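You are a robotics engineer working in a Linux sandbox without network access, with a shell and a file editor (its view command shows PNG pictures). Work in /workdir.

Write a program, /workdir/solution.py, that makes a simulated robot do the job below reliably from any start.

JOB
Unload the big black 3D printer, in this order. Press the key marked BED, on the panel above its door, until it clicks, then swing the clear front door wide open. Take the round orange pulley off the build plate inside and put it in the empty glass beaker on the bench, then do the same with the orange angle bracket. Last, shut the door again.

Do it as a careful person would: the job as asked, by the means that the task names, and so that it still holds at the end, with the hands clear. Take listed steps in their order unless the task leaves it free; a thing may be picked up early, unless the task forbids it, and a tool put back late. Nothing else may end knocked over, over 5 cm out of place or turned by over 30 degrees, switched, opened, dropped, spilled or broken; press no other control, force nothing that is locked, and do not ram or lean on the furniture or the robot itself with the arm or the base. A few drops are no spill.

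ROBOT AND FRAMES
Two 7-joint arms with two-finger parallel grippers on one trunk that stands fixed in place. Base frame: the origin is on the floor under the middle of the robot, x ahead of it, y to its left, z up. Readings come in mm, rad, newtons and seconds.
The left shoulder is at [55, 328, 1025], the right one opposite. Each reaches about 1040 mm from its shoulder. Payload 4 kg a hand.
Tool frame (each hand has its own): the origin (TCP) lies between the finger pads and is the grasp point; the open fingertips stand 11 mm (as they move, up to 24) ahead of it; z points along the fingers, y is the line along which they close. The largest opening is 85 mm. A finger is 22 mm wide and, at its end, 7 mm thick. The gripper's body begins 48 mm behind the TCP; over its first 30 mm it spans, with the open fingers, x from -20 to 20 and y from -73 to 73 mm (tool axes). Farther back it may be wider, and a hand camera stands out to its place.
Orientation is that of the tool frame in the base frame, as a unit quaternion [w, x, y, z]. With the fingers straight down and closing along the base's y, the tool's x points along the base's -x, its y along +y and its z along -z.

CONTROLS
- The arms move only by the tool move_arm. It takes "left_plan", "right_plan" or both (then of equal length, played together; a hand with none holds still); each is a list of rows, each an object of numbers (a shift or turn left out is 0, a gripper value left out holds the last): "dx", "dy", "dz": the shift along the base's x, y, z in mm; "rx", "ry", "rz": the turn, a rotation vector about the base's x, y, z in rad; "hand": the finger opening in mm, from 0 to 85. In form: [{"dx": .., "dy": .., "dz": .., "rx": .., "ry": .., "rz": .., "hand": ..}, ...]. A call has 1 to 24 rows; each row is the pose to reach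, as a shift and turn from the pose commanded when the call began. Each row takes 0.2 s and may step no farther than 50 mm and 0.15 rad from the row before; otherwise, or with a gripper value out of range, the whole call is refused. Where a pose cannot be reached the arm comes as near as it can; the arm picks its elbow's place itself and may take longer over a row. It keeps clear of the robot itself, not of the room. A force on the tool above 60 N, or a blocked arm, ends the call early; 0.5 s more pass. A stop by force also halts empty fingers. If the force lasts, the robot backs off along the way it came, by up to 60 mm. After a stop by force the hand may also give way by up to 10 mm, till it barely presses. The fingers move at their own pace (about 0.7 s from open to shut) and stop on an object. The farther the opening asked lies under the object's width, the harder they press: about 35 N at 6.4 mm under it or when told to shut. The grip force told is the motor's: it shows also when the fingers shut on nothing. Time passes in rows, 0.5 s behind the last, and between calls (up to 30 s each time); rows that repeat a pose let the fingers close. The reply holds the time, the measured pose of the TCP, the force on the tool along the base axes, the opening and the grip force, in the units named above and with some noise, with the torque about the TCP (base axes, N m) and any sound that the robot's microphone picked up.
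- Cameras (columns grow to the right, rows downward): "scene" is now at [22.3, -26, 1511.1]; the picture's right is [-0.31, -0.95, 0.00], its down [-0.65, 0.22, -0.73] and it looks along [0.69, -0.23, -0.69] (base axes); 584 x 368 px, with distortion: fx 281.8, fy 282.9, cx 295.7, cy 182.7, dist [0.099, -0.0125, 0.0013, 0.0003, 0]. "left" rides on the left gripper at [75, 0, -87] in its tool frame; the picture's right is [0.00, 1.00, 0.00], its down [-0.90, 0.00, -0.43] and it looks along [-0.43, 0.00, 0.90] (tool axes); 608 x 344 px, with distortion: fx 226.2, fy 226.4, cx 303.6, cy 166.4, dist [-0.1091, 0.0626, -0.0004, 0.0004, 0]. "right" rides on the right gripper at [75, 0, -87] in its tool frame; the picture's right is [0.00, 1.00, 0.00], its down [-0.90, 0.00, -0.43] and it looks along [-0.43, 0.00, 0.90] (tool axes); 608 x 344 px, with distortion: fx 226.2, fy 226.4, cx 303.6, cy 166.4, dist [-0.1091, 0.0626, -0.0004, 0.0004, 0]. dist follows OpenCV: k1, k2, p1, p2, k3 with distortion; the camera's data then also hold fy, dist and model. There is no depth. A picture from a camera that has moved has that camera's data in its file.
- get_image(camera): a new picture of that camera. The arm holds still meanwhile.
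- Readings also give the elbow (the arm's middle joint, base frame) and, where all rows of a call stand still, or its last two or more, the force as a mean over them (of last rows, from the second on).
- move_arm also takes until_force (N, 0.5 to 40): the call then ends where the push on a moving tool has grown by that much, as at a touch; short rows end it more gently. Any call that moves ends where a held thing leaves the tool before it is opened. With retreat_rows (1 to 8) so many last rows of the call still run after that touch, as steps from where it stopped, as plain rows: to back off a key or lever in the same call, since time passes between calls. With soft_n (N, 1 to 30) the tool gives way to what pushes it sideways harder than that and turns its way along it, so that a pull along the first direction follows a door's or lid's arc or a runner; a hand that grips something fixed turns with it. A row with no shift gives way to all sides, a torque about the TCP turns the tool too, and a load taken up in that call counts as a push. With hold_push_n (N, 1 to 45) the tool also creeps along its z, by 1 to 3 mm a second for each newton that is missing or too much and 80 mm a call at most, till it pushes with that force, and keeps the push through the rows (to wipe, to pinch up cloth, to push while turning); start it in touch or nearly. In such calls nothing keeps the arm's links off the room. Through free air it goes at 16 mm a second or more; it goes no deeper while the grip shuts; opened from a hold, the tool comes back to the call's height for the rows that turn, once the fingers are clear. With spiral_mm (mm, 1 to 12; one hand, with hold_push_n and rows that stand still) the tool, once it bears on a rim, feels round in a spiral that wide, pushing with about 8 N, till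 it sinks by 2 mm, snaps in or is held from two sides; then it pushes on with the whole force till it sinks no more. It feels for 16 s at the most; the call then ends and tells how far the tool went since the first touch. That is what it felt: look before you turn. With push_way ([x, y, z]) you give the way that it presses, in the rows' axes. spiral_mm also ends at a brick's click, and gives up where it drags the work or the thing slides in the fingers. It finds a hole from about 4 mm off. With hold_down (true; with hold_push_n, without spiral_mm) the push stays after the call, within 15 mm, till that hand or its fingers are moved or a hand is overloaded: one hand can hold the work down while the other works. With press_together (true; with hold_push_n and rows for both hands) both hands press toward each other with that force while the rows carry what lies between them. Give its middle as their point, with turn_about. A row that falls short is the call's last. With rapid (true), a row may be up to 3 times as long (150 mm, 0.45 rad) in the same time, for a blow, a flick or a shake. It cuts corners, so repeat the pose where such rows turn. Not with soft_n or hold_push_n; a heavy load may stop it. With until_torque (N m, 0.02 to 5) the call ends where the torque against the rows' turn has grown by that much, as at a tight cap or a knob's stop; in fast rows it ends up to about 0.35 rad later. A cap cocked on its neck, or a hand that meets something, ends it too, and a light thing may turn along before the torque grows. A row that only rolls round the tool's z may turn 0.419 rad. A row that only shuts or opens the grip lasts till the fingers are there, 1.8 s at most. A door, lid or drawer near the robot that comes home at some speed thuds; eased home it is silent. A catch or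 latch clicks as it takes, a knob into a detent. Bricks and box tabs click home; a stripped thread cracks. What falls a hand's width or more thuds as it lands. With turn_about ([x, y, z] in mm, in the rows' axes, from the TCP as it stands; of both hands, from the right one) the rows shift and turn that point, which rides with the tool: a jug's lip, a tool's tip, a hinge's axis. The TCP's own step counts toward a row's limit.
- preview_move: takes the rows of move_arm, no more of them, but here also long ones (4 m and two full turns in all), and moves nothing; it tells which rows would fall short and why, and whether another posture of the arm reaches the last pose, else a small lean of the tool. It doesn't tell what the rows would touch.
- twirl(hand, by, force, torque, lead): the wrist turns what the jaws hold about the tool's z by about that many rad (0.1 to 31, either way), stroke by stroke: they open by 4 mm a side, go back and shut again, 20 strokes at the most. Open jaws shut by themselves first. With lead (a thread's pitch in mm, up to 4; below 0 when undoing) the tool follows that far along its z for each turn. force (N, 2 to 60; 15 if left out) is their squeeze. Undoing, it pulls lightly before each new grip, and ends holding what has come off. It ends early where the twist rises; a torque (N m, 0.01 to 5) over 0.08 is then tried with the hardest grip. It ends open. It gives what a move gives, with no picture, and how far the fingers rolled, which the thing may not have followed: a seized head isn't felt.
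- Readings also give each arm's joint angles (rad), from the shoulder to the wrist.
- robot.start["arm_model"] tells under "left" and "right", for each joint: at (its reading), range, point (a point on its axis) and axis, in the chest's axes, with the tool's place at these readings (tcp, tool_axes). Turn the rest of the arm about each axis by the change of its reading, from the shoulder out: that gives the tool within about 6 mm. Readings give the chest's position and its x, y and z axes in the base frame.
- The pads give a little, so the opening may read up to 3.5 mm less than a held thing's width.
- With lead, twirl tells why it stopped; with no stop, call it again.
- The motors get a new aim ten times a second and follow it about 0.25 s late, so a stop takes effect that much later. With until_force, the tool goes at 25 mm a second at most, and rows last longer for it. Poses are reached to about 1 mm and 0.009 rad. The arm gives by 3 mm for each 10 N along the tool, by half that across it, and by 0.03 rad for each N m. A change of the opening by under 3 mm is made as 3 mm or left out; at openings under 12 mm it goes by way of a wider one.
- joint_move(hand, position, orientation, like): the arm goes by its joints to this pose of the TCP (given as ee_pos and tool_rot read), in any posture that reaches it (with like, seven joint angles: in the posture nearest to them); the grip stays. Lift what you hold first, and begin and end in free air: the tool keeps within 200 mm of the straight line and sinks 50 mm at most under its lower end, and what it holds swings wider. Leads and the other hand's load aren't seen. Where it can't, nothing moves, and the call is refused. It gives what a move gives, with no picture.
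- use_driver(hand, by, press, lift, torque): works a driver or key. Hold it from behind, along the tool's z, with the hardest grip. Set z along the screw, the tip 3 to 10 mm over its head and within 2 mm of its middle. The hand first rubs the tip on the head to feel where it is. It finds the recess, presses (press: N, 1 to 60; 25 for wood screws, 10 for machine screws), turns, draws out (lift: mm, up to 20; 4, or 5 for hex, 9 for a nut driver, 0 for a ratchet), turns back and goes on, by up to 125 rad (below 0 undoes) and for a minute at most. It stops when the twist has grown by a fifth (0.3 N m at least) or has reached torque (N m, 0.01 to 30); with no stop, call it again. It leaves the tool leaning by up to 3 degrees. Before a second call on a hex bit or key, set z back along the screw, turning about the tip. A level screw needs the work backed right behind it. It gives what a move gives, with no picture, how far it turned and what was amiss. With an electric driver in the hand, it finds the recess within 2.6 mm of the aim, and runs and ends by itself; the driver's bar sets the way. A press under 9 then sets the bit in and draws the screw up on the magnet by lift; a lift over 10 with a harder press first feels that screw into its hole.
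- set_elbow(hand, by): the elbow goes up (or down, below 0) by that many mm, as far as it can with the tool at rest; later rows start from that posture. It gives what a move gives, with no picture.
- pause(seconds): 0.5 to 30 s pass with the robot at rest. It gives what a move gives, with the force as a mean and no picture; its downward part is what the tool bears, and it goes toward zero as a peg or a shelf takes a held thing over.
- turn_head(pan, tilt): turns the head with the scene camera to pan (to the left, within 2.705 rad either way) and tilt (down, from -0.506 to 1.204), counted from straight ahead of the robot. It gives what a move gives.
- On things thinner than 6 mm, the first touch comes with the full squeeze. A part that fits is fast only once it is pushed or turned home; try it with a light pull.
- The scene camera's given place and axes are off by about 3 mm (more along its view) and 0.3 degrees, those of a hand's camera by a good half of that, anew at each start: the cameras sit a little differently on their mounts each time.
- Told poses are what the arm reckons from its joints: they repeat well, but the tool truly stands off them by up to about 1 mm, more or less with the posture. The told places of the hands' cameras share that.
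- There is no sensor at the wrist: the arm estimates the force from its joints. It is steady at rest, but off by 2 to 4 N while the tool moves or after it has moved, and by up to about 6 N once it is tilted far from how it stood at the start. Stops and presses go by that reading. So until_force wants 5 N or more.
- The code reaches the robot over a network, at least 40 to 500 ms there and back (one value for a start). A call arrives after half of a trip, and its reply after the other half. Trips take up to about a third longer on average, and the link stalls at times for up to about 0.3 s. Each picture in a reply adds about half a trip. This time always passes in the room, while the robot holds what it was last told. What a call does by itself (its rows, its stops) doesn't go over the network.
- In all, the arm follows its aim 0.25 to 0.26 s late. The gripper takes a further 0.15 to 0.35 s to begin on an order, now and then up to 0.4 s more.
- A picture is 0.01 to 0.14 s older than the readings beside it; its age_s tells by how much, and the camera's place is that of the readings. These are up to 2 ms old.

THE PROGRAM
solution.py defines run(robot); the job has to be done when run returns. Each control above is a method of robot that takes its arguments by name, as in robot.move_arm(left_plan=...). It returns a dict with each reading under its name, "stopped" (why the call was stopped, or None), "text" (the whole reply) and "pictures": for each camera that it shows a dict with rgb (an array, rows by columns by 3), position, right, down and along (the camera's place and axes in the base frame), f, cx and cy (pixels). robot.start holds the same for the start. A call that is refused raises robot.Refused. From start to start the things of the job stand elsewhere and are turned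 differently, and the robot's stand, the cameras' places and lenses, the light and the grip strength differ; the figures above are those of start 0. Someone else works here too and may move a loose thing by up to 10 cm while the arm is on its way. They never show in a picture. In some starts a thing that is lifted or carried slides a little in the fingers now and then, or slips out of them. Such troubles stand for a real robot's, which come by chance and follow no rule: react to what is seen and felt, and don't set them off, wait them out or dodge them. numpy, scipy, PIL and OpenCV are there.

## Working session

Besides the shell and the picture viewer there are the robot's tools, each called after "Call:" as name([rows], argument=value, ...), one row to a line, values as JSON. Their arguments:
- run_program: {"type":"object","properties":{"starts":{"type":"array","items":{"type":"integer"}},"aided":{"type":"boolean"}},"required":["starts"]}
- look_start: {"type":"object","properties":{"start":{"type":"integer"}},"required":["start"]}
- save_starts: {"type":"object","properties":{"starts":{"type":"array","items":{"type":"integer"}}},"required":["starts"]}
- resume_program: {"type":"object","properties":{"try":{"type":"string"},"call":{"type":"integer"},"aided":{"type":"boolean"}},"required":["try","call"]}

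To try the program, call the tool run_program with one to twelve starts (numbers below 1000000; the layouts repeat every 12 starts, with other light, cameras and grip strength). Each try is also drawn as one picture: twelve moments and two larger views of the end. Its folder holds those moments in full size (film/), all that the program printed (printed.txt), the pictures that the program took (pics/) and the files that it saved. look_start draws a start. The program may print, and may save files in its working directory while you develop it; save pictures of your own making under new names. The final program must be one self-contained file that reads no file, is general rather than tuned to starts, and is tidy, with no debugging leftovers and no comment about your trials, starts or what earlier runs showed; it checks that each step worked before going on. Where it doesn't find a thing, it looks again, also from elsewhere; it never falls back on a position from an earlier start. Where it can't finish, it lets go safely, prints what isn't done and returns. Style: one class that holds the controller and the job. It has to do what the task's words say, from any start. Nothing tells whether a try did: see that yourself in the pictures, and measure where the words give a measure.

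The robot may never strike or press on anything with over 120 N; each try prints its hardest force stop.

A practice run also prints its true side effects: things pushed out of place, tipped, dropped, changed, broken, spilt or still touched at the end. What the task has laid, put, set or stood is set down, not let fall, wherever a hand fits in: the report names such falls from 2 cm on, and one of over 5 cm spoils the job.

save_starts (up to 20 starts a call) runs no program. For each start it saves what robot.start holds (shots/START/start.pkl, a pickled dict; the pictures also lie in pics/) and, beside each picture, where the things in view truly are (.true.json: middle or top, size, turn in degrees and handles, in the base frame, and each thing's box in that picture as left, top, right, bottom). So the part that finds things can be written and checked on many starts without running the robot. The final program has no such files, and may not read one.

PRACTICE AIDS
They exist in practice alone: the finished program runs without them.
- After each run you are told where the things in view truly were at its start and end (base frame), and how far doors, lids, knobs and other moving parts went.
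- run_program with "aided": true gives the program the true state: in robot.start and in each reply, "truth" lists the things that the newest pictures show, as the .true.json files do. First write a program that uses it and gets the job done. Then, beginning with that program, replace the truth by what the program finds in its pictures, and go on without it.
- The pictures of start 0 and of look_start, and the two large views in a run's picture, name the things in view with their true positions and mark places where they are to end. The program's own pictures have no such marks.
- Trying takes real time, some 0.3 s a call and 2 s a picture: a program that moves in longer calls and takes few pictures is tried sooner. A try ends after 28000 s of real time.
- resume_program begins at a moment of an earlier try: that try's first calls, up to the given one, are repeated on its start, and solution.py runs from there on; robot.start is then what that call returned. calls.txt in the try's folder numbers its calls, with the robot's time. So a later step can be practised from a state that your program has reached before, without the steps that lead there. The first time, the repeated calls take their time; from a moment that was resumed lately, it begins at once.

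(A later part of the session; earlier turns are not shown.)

```bash
cd /workdir/dev; cat g_job.py
```

```text
    # ---------------------------------------------------------------- the key

    def press_key(self):
        def path(pitch, roll):
            sin, cos = np.sin(np.radians(pitch)), np.cos(np.radians(pitch))
            lead, rise = tip_reach(0) * cos + 11 * sin, (tip_reach(0) * sin - 11 * cos) * (pitch > 0)
            touch = aim((KEY_X - lead, KEY_Y[2] - 1, KEY_Z + rise), 0, pitch, roll)
            return [shift(x=-d) @ touch for d in (100, 50, 10, -3)]

        attitudes = list(itertools.product((0, 12, 24), (0, 180)))
        paths, costs = [path(*attitude) for attitude in attitudes], [roll / 600 for _, roll in attitudes]
        for hand in self.hands_for(paths, costs, gap=0, touching=True):
            self.calibrate(hand)
            self.take_turn(hand)
            self.grip(hand, 0)
            index = self.begin(hand, paths, costs, touching=True)
            if index is None:
                continue
            far, _, near, pressed = paths[index]
            for push in (10, 16, 22):
                self.survey([self.snap(hand)])
                self.log('  key survey',self.mounts[hand],self.fitq); self.perr() #DBG
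                self.move(hand, [near], speed=20)
                self.move(hand, [shift(x=1 + push / 2) @ pressed], speed=2, until_force=push)
                clicked = "click" in self.heard
                self.show(hand,'key %s %s'%(attitudes[index],self.heard)) #DBG
                self.move(hand, [far], speed=20)
                if clicked or "click" in self.heard:
                    return
            raise RuntimeError("the BED key does not click")
        raise RuntimeError("no arm reaches the BED key")

    # ---------------------------------------------------------------- the door

    @staticmethod
    def door_holds(by_edge):
        """Ways to hold the door, as (kind, tool pose on the shut door)."""
        holds = []
        for pitch, roll in list(itertools.product((0, 15, 30, 40), (0, 180))) + [(50, 180), (60, 180)]:
            lead = tip_reach(8) * np.cos(np.radians(pitch)) + 11 * np.sin(np.radians(pitch))
            holds.append(("handle", aim((-1 - lead, HANDLE[1], HANDLE[2] + pitch / 3), 0, pitch, roll)))
        if by_edge:
            places = [(360, 35), (360, 55)] + list(itertools.product((345, 290, 230), (55, 72, 90, 110)))
            holds += [("edge", aim((DOOR_MID_X, -radius, DOOR_TOP - 2), 90, pitch, roll))
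                      for (radius, pitch), roll in itertools.product(places, (0, 180))]
        return holds

    def door_strokes(self, begin, end):
        """Holds, their tool paths (come, swing, leave) and the situation along these."""
        holds = self.door_holds(min(begin, end) > 20)
        swing = np.linspace(begin, end, int(abs(end - begin) / 6) + 2).tolist()
        angles, backs = [begin] * 2 + swing + [end] * 2, [55, 28] + [0] * len(swing) + [28, 55]
        paths = [[door_frame(angle) @ hold @ shift(z=-back) for angle, back in zip(angles, backs)] for _, hold in holds]
        return holds, paths, {"doors": angles, "gap": 36, "touching": True}

    def plan_swing(self, goal, failed):
        """The cheapest series of (hand, angle) that brings the door to this angle, or None."""
        stops = [angle for angle in (25, 40, 55, 70) if (angle - self.door) * (goal - angle) > 0]
        best = {self.door: (0.0, [])}
        for end in sorted(stops, key=lambda angle: abs(angle - self.door)) + [goal]:
            for begin in [angle for angle in best if abs(end - angle) >= 20 or end == goal]:
                _, paths, situation = self.door_strokes(begin, end)
                for hand in HANDS:
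                    ranked = self.rank_strokes(hand, paths, seeds=1200, partner_parked=True, **situation)
                    if len(ranked) > 2 and (hand, begin, end) not in failed:
                        cost = best[begin][0] + 0.3 + ranked[2][0] ** 2
                        if end not in best or cost < best[end][0]:
                            best[end] = (cost, best[begin][1] + [(hand, end)])
        return best[goal][1] if goal in best else None

    def move_door(self, goal):
        failed = []
        for _ in range(8):
            swings = self.plan_swing(goal, failed)
            self.log(swings) #DBG
            for hand, end in swings or []:
                stroke = (hand, self.door, end)
                if not self.swing_door(hand, end):
                    failed.append(stroke)
                    break
            if swings is None:
                failed = []
            elif self.door == goal:
                return
        raise RuntimeError("no arm can swing the door on")

    def pinch_door(self, hand, hold):
        """Closes the fingers on the door, going deeper if they miss it. Gives the hold that took, or None."""
        at = door_frame(self.door)
        self.move(hand, [at @ hold @ shift(z=-8)], speed=15)
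        for deeper in (0, 8, 16):
            tried = hold @ shift(z=deeper)
            if self.move(hand, [at @ tried], speed=3, until_force=7):
                tried = np.linalg.inv(at) @ self.tool(hand) @ shift(z=-3)
                self.show(hand,'  TOUCHED DOOR') #DBG
                self.move(hand, [at @ tried], speed=3)
            unloaded = self.force(hand)
            if 2 < self.grip(hand, 0) < 13:
                self.show(hand,'pinched') #DBG
                return tried, unloaded
            self.show(hand,'  MISSED DOOR') #DBG
            self.grip(hand, 36)
        return None, None

    def swing_door(self, hand, end):
        """Swings the door to this angle with one hold and lets go of it. Tells whether it got there."""
        self.take_turn(hand)
        self.grip(hand, 36)
        holds, paths, situation = self.door_strokes(self.door, end)
        index = self.begin(hand, paths, seeds=4000, **situation)
        if index is None:
            return False
        kind = holds[index][0]
        self.log('  door',hand,kind,index,self.door,end) #DBG
        hold, unloaded = self.pinch_door(hand, holds[index][1])
        if hold is None:
            raise RuntimeError("the fingers miss the door")
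        if kind == "edge":
            self.grip(hand, 14)
        stopped = None
        for stop in np.linspace(self.door, end, int(abs(end - self.door) / 20) + 2)[1:]:
            aside = (self.force(hand) - unloaded) @ door_frame(self.door)[:3, 1]
            if kind == "handle" and abs(aside) > 6:
                self.log('   ease',self.door,aside) #DBG
                hold = shift(y=np.clip(aside / SIDE_STIFFNESS, -3, 3)) @ hold
            angles = np.linspace(self.door, stop, int(abs(stop - self.door) / 2.5) + 2)[1:]
            stopped = self.move(hand, [door_frame(angle) @ hold for angle in angles])
            if self.heard or np.linalg.norm(self.force(hand))>10: self.show(hand,'%.0f %s'%(stop,self.heard)) #DBG
            if stopped:
                swung = self.tool(hand) @ np.linalg.inv(hold)
                self.door = float(np.degrees(np.arctan2(swung[0, 1], swung[0, 0])))
                break
            self.door = float(stop)
        held = 2 < self.grip(hand, 0) < 13
        home = self.door != 0 or self.move(hand, [shift(x=10) @ hold], speed=2, until_force=8)
        if self.door==0: self.show(hand,'home '+self.heard) #DBG
        self.move(hand, [door_frame(self.door) @ hold], gap=36, rest=3)
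        self.move(hand, [door_frame(self.door) @ hold @ shift(z=-55)], speed=15)
        if not held or not home:
            raise RuntimeError("the door has left the fingers" if not held else "the door does not meet its frame")
        return not stopped

    # ---------------------------------------------------------------- the parts

    def pick_paths(self, poses, opening, near):
        """For these grasps, the tool paths (come, take, leave) and their costs; none that meets a near point."""
        paths, costs, balls = [], [], np.array(HAND_BALLS + sum(finger_balls(opening), []), float)
        for grasp, cost in poses:
            if grasp[2, 3] > PLATE_Z + 8:
                ahead, stations = unit(grasp[:3, 2] * (1, 1, 0)), ON_PLATE_STATIONS
            else:
                ahead, stations = grasp[:3, 2], OFF_PLATE_STATIONS
            path = [shift(*((0, 0, up) - back * ahead)) @ grasp for back, up in stations]
            room = min(ball_distance(apply(np.linalg.inv(T), near), balls).min() for T in path + line(*path[1:3], 3))
            if room > -4:
                paths.append(path)
                snags = sum(np.linalg.norm((grasp - T)[:3] * (1, 1, 1, 0.02)) < 0.5 for T in self.snagged)
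                costs.append(cost + max(14 - room, 0) / 8 + 2 * snags)
        return paths, costs

    def place_paths(self, name, in_hand, width, least_play=2.5, leans=LEANS, yaws=range(-180, 180, 10)):
        """Ways to bring the held part over the beaker and lower it: attitudes, tool paths and costs."""
        points = apply(in_hand, np.vstack(SHAPES[name]))
        attitudes, paths, costs = [], [], []
        for lean in leans:
            T, depth, play = release_pose(points, width + 8, *lean)
            level = abs((T @ in_hand)[2, 2]) if name == "pulley" else 0
            above = max(depth + 22, 12)
            for yaw in yaws if play > least_play and depth > -15 else ():
                rim = shift(*self.beaker, BEAKER_RIM_Z) @ turn("z", yaw)
                attitudes.append(([lean], [yaw]))
                paths.append([rim @ shift(-back, 0, up) @ T for back, up in ((50, above + 2), (0, above), (0, 0))])
                costs.append(max(-depth / 50, -depth / 10) - min(play, 8) / 4 - 2 * level)
                self.info=(lean,yaw,round(depth),round(play,1)) #DBG
        return attitudes, paths, costs

    def grasp_options(self, name, part, near, askews, spare, least_play):
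        """Grasps that serve both to take the part and to put it in the beaker: the cost, the hand, the width
        gripped, the opening to come with, the part's pose in the tool's frame, the tool paths and their costs."""
        situation = {"touching": True, "partner_parked": True}
        for pitch in (25, 29, 34, 40) if on_plate(part) else (20, 35, 50, 62, 75, 88):
            for (width, in_hand, poses), hand in itertools.product(grasps(name, part, pitch, askews), HANDS):
                opening = min(width + spare, 85)
                paths, costs = self.pick_paths(poses, opening, near)
                for pick in self.rank_strokes(hand, paths, costs, 800, gap=opening, **situation)[:1]:
                    _, ways, way_costs = self.place_paths(name, in_hand, width, least_play)
                    for place in self.rank_strokes(hand, ways, way_costs, gap=width + 8, **situation)[:1]:
                        self.log('  carrier',name,hand,pitch,width,spare,round(pick[0],2),round(place[0],2)) #DBG
                        yield pick[0] + place[0], hand, width, opening, in_hand, paths, costs

    def choose_grasp(self, name, part, near):
        """The best of the grasp options; where there is none, with more askew fingers and less play."""
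        for limits in GRASP_LIMITS:
            options = list(self.grasp_options(name, part, near, *limits))
            if options:
                return min(options, key=lambda option: option[0])[1:]
        raise RuntimeError(f"no arm reaches both the {name} and the beaker")

    def pick(self, name, part, near):
        """Takes a part and lifts it out. Gives the hand, the width gripped and the part's pose in the tool's
        frame, or None if the part has moved away or is not held."""
        hand, width, opening, in_hand, paths, costs = self.choose_grasp(name, part, near)
        self.calibrate(hand)
        self.take_turn(hand)
        self.grip(hand, opening)
        index = self.begin(hand, paths, costs, touching=True)
        if index is None:
            return None
        path = np.array(paths[index])
        round_from_above = name == "pulley" and abs(part[2, 2]) > 0.9
        for k in range(3):
            stopped = self.move(hand, [path[k]], speed=10, until_force=12)
            spreads = SLIDING if round_from_above else ON_SUPPORT
            seen, match = fit_part([self.look(hand)], name, part, np.eye(4), spreads)
            self.log('  approach',k,round(match,2),(seen-part)[:2,3],np.degrees(rotation_between(part,seen)[2]).round(1),stopped,self.terr(name,seen)) #DBG
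            if stopped or match < 0.6 - k / 15 or np.linalg.norm((seen - part)[:3, 3]) > (18, 10, 6)[k]:
                self.snagged += [path[2]] if stopped else []
                self.move(hand, path[k::-1], speed=10)
                return None
            path, part = seen @ np.linalg.inv(part) @ path, seen
        self.move(hand, [path[2]], speed=10)
        if round_from_above:
            self.reach_down(hand, path[2], width)
        self.way_back = path[:1:-1]
        in_hand = self.lift(name, hand, width, np.linalg.inv(self.tool(hand)) @ path[2] @ in_hand, path[3])
        if in_hand is None:
            self.show(hand,'  NOT HELD') #DBG
            self.grip(hand, opening)
        self.sabotage(name,hand,path,in_hand) #DBG
        self.move(hand, path[3:], speed=10)
        return None if in_hand is None or self.lost_load(hand) else (hand, width, in_hand)

    def reach_down(self, hand, grasp, width):
        """Lowers the nearly shut fingers till they feel the support, so that they take the part's whole height."""
        self.grip(hand, width + 5)
        self.move(hand, [shift(z=-7) @ grasp], speed=0.5, until_force=5)
        self.show(hand,'  felt %.1f'%(self.tool(hand)-grasp)[2,3]) #DBG
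        self.move(hand, [shift(z=(self.tool(hand) - grasp)[2, 3] + 0.8) @ grasp])

    def lift(self, name, hand, width, in_hand, lifted):
        """Shuts the fingers and lifts the part. Gives its pose in the tool's frame if it is held well.
        The first time that it has sunk in the fingers, it is lowered onto its support again."""
        grasp = self.tool(hand)
        if abs(self.grip(hand, 0) - width) > min(5, width / 2):
            return None
        self.show(hand,'gripped') #DBG
        self.carry(name, hand, in_hand)
        self.move(hand, [lifted], speed=10)
        if self.lost_load(hand):
            return None
        seen = self.held_pose(name, hand, self.look(hand), in_hand)
        sunk = apply(self.tool(hand) @ (in_hand - seen), (0, 0, 10))[2]
        self.log('  sunk %.1f'%sunk) #DBG
        if sunk < 8 or name in self.set_back:
            return seen
        self.set_back.add(name)
        self.log('  SET BACK') #DBG
        self.move(hand, [grasp], speed=3, until_force=6)
        self.load[hand] = None
        return None

    def carry(self, name, hand, in_hand):
        points = apply(in_hand, np.vstack(SHAPES[name]))
        middle = (points.min(0) + points.max(0)) / 2
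        self.load[hand] = (*middle, np.linalg.norm(points - middle, axis=1).max())

    def held_pose(self, name, hand, view, in_hand):
        """The held part's pose in the tool's frame as this view shows it, starting from the last one known.
        If it is not to be seen, it has slipped just so far that the fingers hide it."""
        def score(held):
            match = part_match(view, name, tool @ held)
            return 0.7 if match is None else match

        tool = self.tool(hand)
        best = (np.clip(score(in_hand) + 0.08, 0.55, 0.9), in_hand)
        for x, z, swing in SLIPS:
            guess = tool @ shift(x, 0, z + 10) @ turn("y", swing) @ shift(z=-10) @ in_hand
            held = np.linalg.inv(tool) @ fit_part([view], name, guess, tool, IN_FINGERS)[0]
            doubt = (abs(swing) + np.hypot(x, z)) / 1000
            best = max(best, (score(held) - doubt, held), key=lambda item: item[0])
            if best[0] > 0.9:
                break
        self.log('  in hand',round(best[0],2),apply(best[1]-in_hand,(0,0,10)),np.degrees(rotation_between(in_hand,best[1])).round(1),self.gap(hand),self.terr(name,tool@best[1])) #DBG
        self.carry(name, hand, best[1])
        return best[1]

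    def follow_beaker(self, view):
        """Checks in a view that the beaker is still there and refines its place. False if it is gone."""
        middle, shown, found = fit_rim([view], self.beaker)
        self.log('  rim',middle-self.beaker,round(shown,2),round(found,2),self.berr(middle)) #DBG
        if shown > 0.3 and found > 0.5:
            self.beaker = middle
        return shown < 0.15 or found > 0.4

    def place(self, name, hand, width, in_hand):
        """Lowers the held part into the beaker and lets it go. Tells whether it is seen in there afterwards."""
        for least_play in (2.5, 2.5, 1.5, 0.7, 0.7, 0, 0):
            attitudes, paths, costs = self.place_paths(name, in_hand, width, least_play)
            index = self.begin(hand, paths, costs, gap=width + 8, touching=True)
            self.sabotage(name,hand,None,in_hand,None if index is None else paths[index]) #DBG
            if self.load[hand] is None or self.lost_load(hand):
                return False
            if index is None:
                continue
            path, views, there = paths[index], [], True
            for k in range(3):
                stopped = self.move(hand, [path[k]], speed=4 if k == 2 else 10, until_force=7)
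                if self.lost_load(hand):
                    break
                views.append(self.look(hand))
                there = self.follow_beaker(views[k])
                if k == 2 or not there:
                    break
                in_hand = self.held_pose(name, hand, views[k], in_hand)
                fresh = self.place_paths(name, in_hand, width, least_play - 0.6, *attitudes[index])[1]
                self.log('  place',k,self.info,len(fresh)) #DBG
                if stopped or not fresh or not self.works(hand, fresh[0][k + 1:], gap=width + 8, touching=True):
                    break
                path = fresh[0]
            if k == 2 and there and self.load[hand] is not None:
                self.show(hand,'lowered') #DBG
                if not stopped or self.tool(hand)[2, 3] < path[1][2, 3] - 27:
                    self.grip(hand, width + 8)
                    self.load[hand] = None
            if self.load[hand] is None:
                return self.landed(hand, path[:k], views)
            self.move(hand, path[k::-1], speed=10)
            if not there:
                self.log('  BEAKER GONE') #DBG
                self.find_beaker(hand)
        raise RuntimeError(f"the {name} can't be lowered into the beaker")

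    def landed(self, hand, poses, earlier_views):
        """Draws back through these poses, and tells whether the beaker then shows more orange than it did."""
        gained = 0
        for pose, earlier in list(zip(poses, earlier_views))[::-1]:
            self.move(hand, [pose], speed=10)
            view = self.look(hand)
            gained = max(gained, (orange_in_beaker(view, self.beaker) & ~earlier["orange"]).sum())
            self.log('  gained',(orange_in_beaker(view, self.beaker) & ~earlier["orange"]).sum(),self.heard) #DBG
        self.tell(hand) #DBG
        return gained > 60

    def unload(self, name):
        """Brings a part into the beaker, taking it up again from wherever it has got to."""
        if self.beaker is None:
            self.find_beaker()
        for _ in range(8):
            found = self.find_part(name)
            if found is None:
                if self.lies_in_beaker(name):
                    return
                raise RuntimeError(f"the {name} is not to be seen")
            held = self.pick(name, *found)
            if held and self.place(name, *held):
                return
        raise RuntimeError(f"the {name} keeps getting away")

    # ---------------------------------------------------------------- the job

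    def let_go(self):
        """Sets a held part back where it was taken, opens the fingers and draws the hands clear."""
        for hand in HANDS:
            if self.load[hand] is not None:
                if self.begin(hand, [self.way_back], touching=True) is None:
                    print(f"The {hand} hand keeps its part, as it can't set it down.")
                    continue
                self.move(hand, self.way_back, speed=5, until_force=6)
                self.load[hand] = None
            if self.parked[hand] or not self.sightings:
                continue
            self.grip(hand, min(max(self.gap(hand) + 20, 36), 85))
            self.move(hand, [self.tool(hand) @ shift(z=-50)], until_force=10)

    def work(self):
        steps = [("find the printer", self.find_printer),
                 ("press the BED key", self.press_key),
                 ("open the door", lambda: self.move_door(DOOR_OPEN)),
                 ("put the pulley in the beaker", lambda: self.unload("pulley")),
                 ("put the bracket in the beaker", lambda: self.unload("bracket")),
                 ("shut the door", lambda: self.move_door(0.0)),
                 ("draw the arms back", lambda: [self.park(hand) for hand in HANDS])]
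        for k, (_, step) in enumerate(steps):
            try:
                step()
            except (RuntimeError, self.robot.Refused) as trouble:
                print(f"Stopped, since {trouble}. Not done: {', '.join(what for what, _ in steps[k:])}.")
                with contextlib.suppress(self.robot.Refused):
                    self.let_go()
                return
```

```bash
cd /workdir/dev; cat e_see.py
```

```text
    # ---------------------------------------------------------------- seeing

    def snap(self, camera):
        picture = self.call("get_image", camera=camera)["pictures"][camera]
        self.keep(picture,camera) #DBG
        return self.as_shot(picture, camera)

    @staticmethod
    def as_shot(picture, camera):
        told = shift(*picture["position"])
        told[:3, :3] = Rotation.from_matrix(np.array([picture[k] for k in ("right", "down", "along")]).T).as_matrix()
        lens = np.array([[picture["f"], 0, picture["cx"] - 0.5],
                         [0, picture.get("fy", picture["f"]), picture["cy"] - 0.5], [0, 0, 1]])
        return {"camera": camera, "told": told, "lens": lens, "dist": np.array(picture.get("dist", np.zeros(5)), float),
                "rgb": np.sqrt(np.asarray(picture["rgb"], np.float32) / 255)}

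    def view(self, shot, to_room=None, mount=None):
        """A shot with its camera's pose in the printer's frame, corrected for how the camera sits on its mount."""
        mount = self.mounts[shot["camera"]] if mount is None else mount
        correction = shift(*mount[:3])
        correction[:3, :3] = Rotation.from_rotvec(np.radians(mount[3:])).as_matrix()
        return {**shot, "pose": (self.to_room if to_room is None else to_room) @ shot["told"] @ correction}

    def mark_up(self, shot):
        """The view of a new shot, with the pixels that the robot hides, the orange ones and their outlines."""
        view, camera = self.view(shot), shot["camera"]
        if camera in HANDS:
            gap = self.gap(camera)
            flanks = [(x, s * (gap / 2 + out), tip_reach(gap) - back, radius) for s in (-1, 1) for x in (-4, 4)
                      for out, back, radius in ((5, 13, 7), (8, 22, 9), (11, 33, 11))]
            balls = np.array(sum(finger_balls(gap), flanks), float)
            balls[:, :3] = apply(self.tool(camera), balls[:, :3])
        else:
            arms = [self.arm_balls(hand, self.joints(hand), self.gap(hand)) for hand in HANDS]
            balls = np.vstack([np.c_[centres[0], radii] for centres, radii, _ in arms])
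        view["hidden"] = hidden_by(view, balls)
        view["orange"], view["tinged"] = orange_masks(view)
        view["outlines"] = outlines(view)
        return view

    def survey(self, shots):
        """Refines the printer's place and the hand cameras' mounts by these further shots of the panel."""
        earlier = self.sightings
        for reach in (24, 8):
            found = [(shot, find_landmarks(self.view(shot), reach)) for shot in shots]
            self.sightings = earlier + [(shot, marks) for shot, marks in found if len(marks) >= 3]
            if len(self.sightings) == len(earlier):
                return False
            self.adjust()
        return True

    def adjust(self):
        def unpack(x):
            return self.to_base @ shift(*x[:2]) @ turn("z", x[2]), dict(zip(HANDS, x[3:].reshape(2, 6)))

        def misfits(x):
            to_base, mounts = unpack(x)
            off = np.concatenate([
                (project(self.view(shot, np.linalg.inv(to_base), mounts[shot["camera"]]), marks[:, :3]) - marks[:, 3:])
                for shot, marks in self.sightings]).ravel() / 0.4
            return np.r_[off / (1 + (off / 2) ** 2) ** 0.25, x[:3] / (10, 10, 1), x[3:] / np.tile(MOUNT_SPREAD, 2)]

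        fit = optimize.least_squares(misfits, np.zeros(15), method="lm")
        to_base, mounts = unpack(fit.x)
        self.set_printer(to_base)
        self.mounts.update(mounts)
        self.fitq=(round(fit.cost,1),len(fit.fun)-15) #DBG

    def look(self, camera):
        return self.mark_up(self.snap(camera))

    def look_at(self, hand, target, attitudes, stations):
        """Views of a point from one of these attitudes, one from each station (distance, angle aside).
        With no hand given, the handier one looks. No views if none gets there."""
        tours = [[aim(target, *attitude) @ turn("x", aside) @ shift(*-(CAMERA_ON_TOOL + distance * CLEAR_SIGHT))
                  for distance, aside in stations] for attitude in attitudes]
        paths = [sum((line(a, b, 3) for a, b in zip(tour, tour[1:])), tour[:1]) for tour in tours]
        costs = [abs(roll) / 400 for _, _, roll in attitudes]
        for hand in [hand] if hand else self.hands_for(paths, costs):
            self.take_turn(hand)
            index = self.begin(hand, paths, costs)
            if index is not None:
                return [self.look(hand) for pose in tours[index] if not self.move(hand, [pose])]
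        return []

    def find_printer(self):
        """Finds the printer by its panel: with the head as it is, then turned, then with the hands raised."""
        for raised in (False, True):
            for hand in HANDS if raised else ():
                self.move(hand, [shift(-80, 0, 200) @ self.tool(hand)], until_force=10)
            for pan in (None, 0.0, -0.7, 0.7, -1.4, 1.4):
                if pan is not None:
                    self.call("turn_head", pan=pan, tilt=0.6)
                frame, match = search_panel(self.look("scene"))
                self.log('panel',pan,round(match,2)) #DBG
                if match > 0.8:
                    self.set_printer(frame)
                    self.choose_parking()
                    self.perr() #DBG
                    return
        raise RuntimeError("the printer is not to be seen")

    def calibrate(self, hand):
        """Has this hand's camera survey the panel, unless it has done so."""
        if any(shot["camera"] == hand for shot, _ in self.sightings):
            return
        for stations in ([(230, -15), (200, 0), (230, 15)], [(210, -7), (210, 7)], [(260, 0)]):
            if self.survey(self.look_at(hand, PANEL_MIDDLE, PANEL_SIGHTS, stations)):
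                self.log('calibrated',hand,len(stations),self.mounts[hand],self.fitq); self.perr() #DBG
                return
        raise RuntimeError(f"the {hand} camera does not find the panel")

    def find_beaker(self, hand=None):
        spots = [(130, 170), (200, 150), (90, 250), (300, 170), (130, 400)]
        for spot in spots if self.beaker is None else [self.beaker] + spots:
            views = self.look_at(hand, (*spot, BEAKER_RIM_Z), SIGHTS_FROM_ABOVE, [(260, -4), (260, 4)])
            if views:
                middle, shown, found = search_rim(views, spot, 130)
                self.log('beaker',spot,middle,round(shown,2),round(found,2)) #DBG
                if shown > 0.5 and found > 0.5:
                    self.beaker = middle
                    return
        raise RuntimeError("the beaker is not to be seen")

    def find_part(self, name):
        """The pose in which a part lies and points of the loose things that are near it, or None.
        What is seen doubtfully is looked at again from close by."""
        for target, attitudes, distance in PART_SIGHTS:
            parts = search_parts(self.look_at(None, target, attitudes, [(distance, -4), (distance, 4)]))
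            match, part = parts.pop(name)
            self.log('parts',name,target,LAST[-7:],round(match,2),'' if part is None else (part[:3,3],part[2,:3],self.terr(name,part))); LAST.clear() #DBG
            if 0.7 < match < SURE_MATCH:
                attitudes = PLATE_SIGHTS if on_plate(part) else SIGHTS_FROM_ABOVE
                views = self.look_at(None, part[:3, 3], attitudes, [(220, -12), (220, 12)])
                match, part = search_parts(views)[name] if views else (match, part)
                self.log(' closer',len(views),LAST[-7:],round(match,2),'' if part is None else (part[:3,3],part[2,:3],self.terr(name,part))); LAST.clear() #DBG
            if match > LEAST_MATCH and np.linalg.norm(part[:2, 3] - self.beaker) > BEAKER_INNER:
                near = [apply(pose, np.vstack(SHAPES[other])) for other, (m, pose) in parts.items() if m > LEAST_MATCH]
                glass = [BEAKER_OUTER * CIRCLE + (*self.beaker, z) for z in np.linspace(BENCH_Z, BEAKER_RIM_Z, 6)]
                return part, np.vstack(near + glass)
        return None

    def lies_in_beaker(self, name):
        """Whether the beaker shows orange: any for the pulley, and more than a pulley for the bracket."""
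        self.find_beaker()
        views = self.look_at(None, (*self.beaker, BENCH_Z + 40), SIGHTS_FROM_ABOVE, [(240, -14), (240, 14)])
        filled = min((orange_in_beaker(view, self.beaker).sum() for view in views), default=0) > 200
        self.log('  in beaker?',[orange_in_beaker(view, self.beaker).sum() for view in views],search_part(views, "pulley")[0]) #DBG
        return filled and (name == "pulley" or search_part(views, "pulley")[0] < 0.88)
```

```bash
cd /workdir/dev; cat a_head.py; cat x_dbg.py; cat z_run.py
```

```text
"""Unloads a 3D printer: presses its BED key, opens its door, puts the pulley and then the bracket from the
build plate into the beaker beside it, and shuts the door.

The printer is located by its panel, and all poses are planned in its frame (mm, degrees). The beaker and the
parts are found, and followed while they are handled, by fitting their shapes to the hand cameras' pictures.
"""
import contextlib
import itertools

import cv2
import numpy as np
from scipy import ndimage, optimize
from scipy.spatial.distance import cdist
from scipy.spatial.transform import Rotation

HANDS = ("left", "right")
OTHER = {"left": "right", "right": "left"}

# The printer's frame: origin on the floor under the door's hinge, x into the printer, y to the left.
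BENCH_Z, FLOOR_Z, PLATE_Z = 810.0, 862.0, 914.0
DOOR_WIDTH, DOOR_TOP, DOOR_MID_X = 376.0, 1163.0, 4.0
HANDLE = np.array([-7.0, -361.0, 1055.0])
KEY_Y = (-114.0, -137.0, -160.0, -198.0, -222.0)
KEY_X, KEY_Z, KEY_RADIUS = -5.0, 1213.0, 9.0

# Keep-out boxes as x, y and z ranges.
ROOM_BOXES = [
    [(12, 900), (-520, 2500), (0, 810)],       # bench
    [(0, 545), (0, 42), (810, 1310)],          # printer: left wall
    [(0, 545), (-418, -376), (810, 1310)],     # right wall
    [(-5, 545), (-376, 0), (1163, 1312)],      # panel and roof
    [(0, 545), (-376, 0), (810, 863)],         # floor
    [(78, 330), (-300, -76), (865, 914)],      # bed
    [(69, 95), (-218, -158), (908, 926)],      # the build plate's tab
    [(330, 545), (-376, 0), (865, 1163)],      # back
    [(110, 400), (-462, 86), (1240, 1275)],    # carrying handles
    [(10, 900), (-2500, -520), (0, 1270)],     # shelf to the right
    [(90, 900), (-2500, -540), (1270, 1700)],  # what stands on it
    [(-540, 60), (-1550, -880), (0, 720)],     # tool chest
    [(-320, -40), (-1250, -900), (0, 1220)],   # model on it
    [(92, 172), (228, 338), (1015, 1160)],     # display hand
    [(100, 165), (257, 322), (810, 1015)],     # its arm
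    [(-10, 900), (360, 2500), (810, 880)],     # flat things on the bench
    [(140, 900), (560, 2500), (810, 1080)],    # cartons
    [(400, 900), (300, 2500), (810, 1400)],    # display stand
    [(640, 900), (-2500, 2500), (0, 2500)],    # window
]
BESIDE_PRINTER_BOX = [[(12, 400), (42, 360), (810, 908)]]
DOOR_BOXES = [[(1, 7), (-DOOR_WIDTH, 0), (862, DOOR_TOP)], [(-16, 2), (-365, -357), (1010, 1100)]]
CROSSBAR_BOX = [[(-90, 165), (-470, 470), (0, 742)]]

# The robot as balls. Trunk: base frame. Arm: from joint, to joint, share of the way. Hand: tool frame.
TRUNK_BALLS = np.array([(-60, 0, z, 85) for z in range(780, 1460, 55)] + [(-20, 0, 1510, 120)]
                       + [(60, y, z, 52) for y in (-330, 330) for z in (780, 850, 920)], float)
ARM_BALLS = [(1, 3, 0.0, 66), (1, 3, 0.18, 54), (1, 3, 0.34, 50), (1, 3, 0.5, 50), (1, 3, 0.66, 50),
             (1, 3, 0.82, 54), (1, 3, 1.0, 64), (3, 5, 0.22, 54), (3, 5, 0.42, 46), (3, 5, 0.62, 42),
             (3, 5, 0.8, 46), (3, 5, 1.0, 54)]
HAND_BALLS = [(0, 0, -260, 48), (0, 0, -215, 43), (0, 0, -172, 43), (0, 0, -126, 42),
              (52, -25, -158, 26), (52, 25, -158, 26), (80, 0, -98, 26), (-42, 0, -100, 26),
              (0, -20, -72, 26), (0, 20, -72, 26)]
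CAMERA_ON_TOOL, CLEAR_SIGHT = np.array([75.0, 0.0, -87.0]), np.array([-0.18, 0.0, 0.984])
MOUNT_SPREAD = np.array([1.8, 1.8, 4.0, 0.2, 0.2, 0.2])
ARM_MARGIN, HAND_MARGIN, FINGER_MARGIN, SELF_MARGIN = 18.0, 9.0, 2.0, 22.0
JOINT_MARGIN, LEAST_AGILITY, GREATEST_SWIVEL = 0.12, 0.09, 70.0


def unit(v):
    v = np.asarray(v, float)
    return v / np.linalg.norm(v, axis=-1, keepdims=True)


def shift(x=0.0, y=0.0, z=0.0):
    T = np.eye(4)
    T[:3, 3] = x, y, z
    return T


def turn(axis, degrees):
    T = np.eye(4)
    T[:3, :3] = Rotation.from_euler(axis, degrees, degrees=True).as_matrix()
    return T


def apply(T, points):
    return np.asarray(points, float) @ T[:3, :3].T + T[:3, 3]


def aim(point, yaw, pitch, roll=0.0):
    """Tool pose at a point, fingers along yaw and pitched down; at roll 0 the camera is on top."""
    return shift(*point) @ turn("z", yaw) @ turn("y", 90 + pitch) @ turn("z", 180 + roll)


def door_frame(angle):
    return turn("z", -angle)


def rotation_between(A, B):
    """Rotation vectors that turn the poses A into the poses B."""
    return Rotation.from_matrix(B[..., :3, :3] @ np.swapaxes(A[..., :3, :3], -1, -2)).as_rotvec()


def blend(A, B, share):
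    T = np.eye(4)
    T[:3, :3] = Rotation.from_rotvec(share * rotation_between(A, B)).as_matrix() @ A[:3, :3]
    T[:3, 3] = A[:3, 3] + share * (B[:3, 3] - A[:3, 3])
    return T


def line(A, B, steps):
    return [blend(A, B, (i + 1) / steps) for i in range(steps)]


def tip_reach(gap):
    """How far the fingertips stand ahead of the TCP at this opening."""
    return float(np.interp(gap, [0, 20, 44, 65, 85], [24, 24, 22, 18, 11]))


def finger_balls(gap):
    """Balls round the fingers' links and round their pads, in the tool frame."""
    tip, half = tip_reach(gap), gap / 2
    knuckle = np.interp(gap, [0, 44, 85], [52, 60, 64])
    links = [(0, s * y, z, r) for s in (-1, 1) for y, z, r in
             ((half + 7, tip - 46, 14), (half + 22, tip - 53, 14),
              ((half + 22 + knuckle) / 2, tip - 72, 15), (knuckle, tip - 92, 15))]
    pads = [(x, s * (half + 4), tip - back, 6) for s in (-1, 1) for x in (-6, 6) for back in (5, 21)]
    return links, pads


def box_distance(points, boxes):
    """Distance from each point to the nearest box, below 0 inside."""
    boxes = np.asarray(boxes, np.float32)
    middle, half = boxes.mean(2), (boxes[..., 1] - boxes[..., 0]) / 2
    points = points.astype(np.float32)
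    dx, dy, dz = (np.abs(points[..., k, None] - middle[:, k]) - half[:, k] for k in range(3))
    outside = np.sqrt(np.maximum(dx, 0) ** 2 + np.maximum(dy, 0) ** 2 + np.maximum(dz, 0) ** 2)
    return (outside + np.minimum(np.maximum(np.maximum(dx, dy), dz), 0)).min(-1)


def ball_distance(points, balls):
    """Distance from each point to the nearest ball."""
    squared = (points ** 2).sum(-1)[..., None] + (balls[:, :3] ** 2).sum(-1) - 2 * points @ balls[:, :3].T
    return (np.sqrt(np.maximum(squared, 0)) - balls[:, 3]).min(-1)


    known={}
    def log(self,*a):
        print(f"[{self.state['time']}]",*a,file=LOG,flush=True)
    def show(self,hand,tag=''):
        T=self.tool(hand); s=self.state
        self.log(f"{tag} {hand} P{T[:3,3].round(1)} F{self.force(hand).round(1)} gap {self.gap(hand)} gf {s[hand+'_grip_force']} stop {str(s['stopped'])[:90]}")
    def keep(self,picture,cam):
        import sys,pickle
        o={t['name']:t for t in self.state.get('truth',[])}; self.known.update(o); self.seen=o
        p=dict(picture); p['rgb']=cv2.imencode('.png',p['rgb'])[1]; f=sys._getframe(2); tag=[]
        while f.f_code.co_name!='run': tag.append(f.f_code.co_name); f=f.f_back
        with open('snaps.pkl','ab') as w: pickle.dump(dict(p=p,cam=cam,tag=tag,known=dict(self.known),seen=list(o),state={k:v for k,v in self.state.items() if k not in('pictures','text','truth')},to_base=self.to_base,door=self.door,load=dict(self.load),mounts=dict(self.mounts),beaker=self.beaker),w)
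    def tell(self,cam='scene'):
        if 'truth' not in self.state: return
        self.log('   truth',{n[-8:]:(apply(self.to_room,t['centre']).round(0).tolist(),t.get('now',t.get('tilt'))) for n,t in self.seen.items() if n in('printed pulley','printed bracket','lab beaker')})
    def perr(self):
        D=min((np.linalg.inv(shift(*p)@turn('z',y))@self.to_base for p,y in LAY.values()),key=lambda D:np.abs(D-np.eye(4)).sum())
        self.log('  printer err',(apply(D,PANEL_MIDDLE)-PANEL_MIDDLE)[:2].round(1),round(np.degrees(np.arctan2(D[1,0],D[0,0])),2))
    def terr(self,name,pose):
        t=getattr(self,'seen',{}).get('printed '+name)
        return '' if t is None else 'err %s tilt %s/%.0f'%((apply(pose,(0,0,10 if name=='pulley' else 17.5))-apply(self.to_room,t['centre'])).round(1),t['tilt'],np.degrees(np.arccos(np.clip(pose[2,2],-1,1))))
    def berr(self,m):
        t=self.known.get('lab beaker')
        return '' if t is None else 'err %s'%(m-apply(self.to_room,t['centre'])[:2]).round(1)
    drops=None
    def sabotage(self,name,hand,path,in_hand,way=None):
        if not DROP or in_hand is None or self.load[hand] is None: return
        if self.drops is None:
            self.r2=np.random.default_rng(int(np.asarray(self.robot.start['pictures']['scene']['rgb']).sum()))
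            self.drops={n:self.r2.choice(list(DROP[n])) for n in SHAPES}
        k=self.drops[name]
        if k=='W' and path is not None:
            f=self.r2.uniform(.55,1); self.move(hand,[blend(path[3],path[5],f)],speed=10)
        elif k in 'BI' and way is not None:
            f=self.r2.uniform(.3,.7) if k=='B' else 1; self.move(hand,[blend(way[0],way[1],f)],speed=10)
        else: return
        self.drops[name]='-'; self.grip(hand,self.gap(hand)+14); self.grip(hand,0); self.show(hand,'DROPPED %s %s %.2f'%(name,k,f))
DROP={'pulley':'WWIB--','bracket':'WWWWIB'}
LAY={0:((531,-207),0),1:((731,143),0),2:((681,93),0),3:((631,143),0),4:((631,143),0),5:((681,93),0),6:((522,158),45),7:((581,93),0),8:((631,143),0),9:((486,264),45),10:((486,194),45),11:((416,264),45)}
np.set_printoptions(precision=2,suppress=True,linewidth=170)
LOG=open('log.txt','w')


def run(robot):
    PrinterUnloader(robot).work()
```

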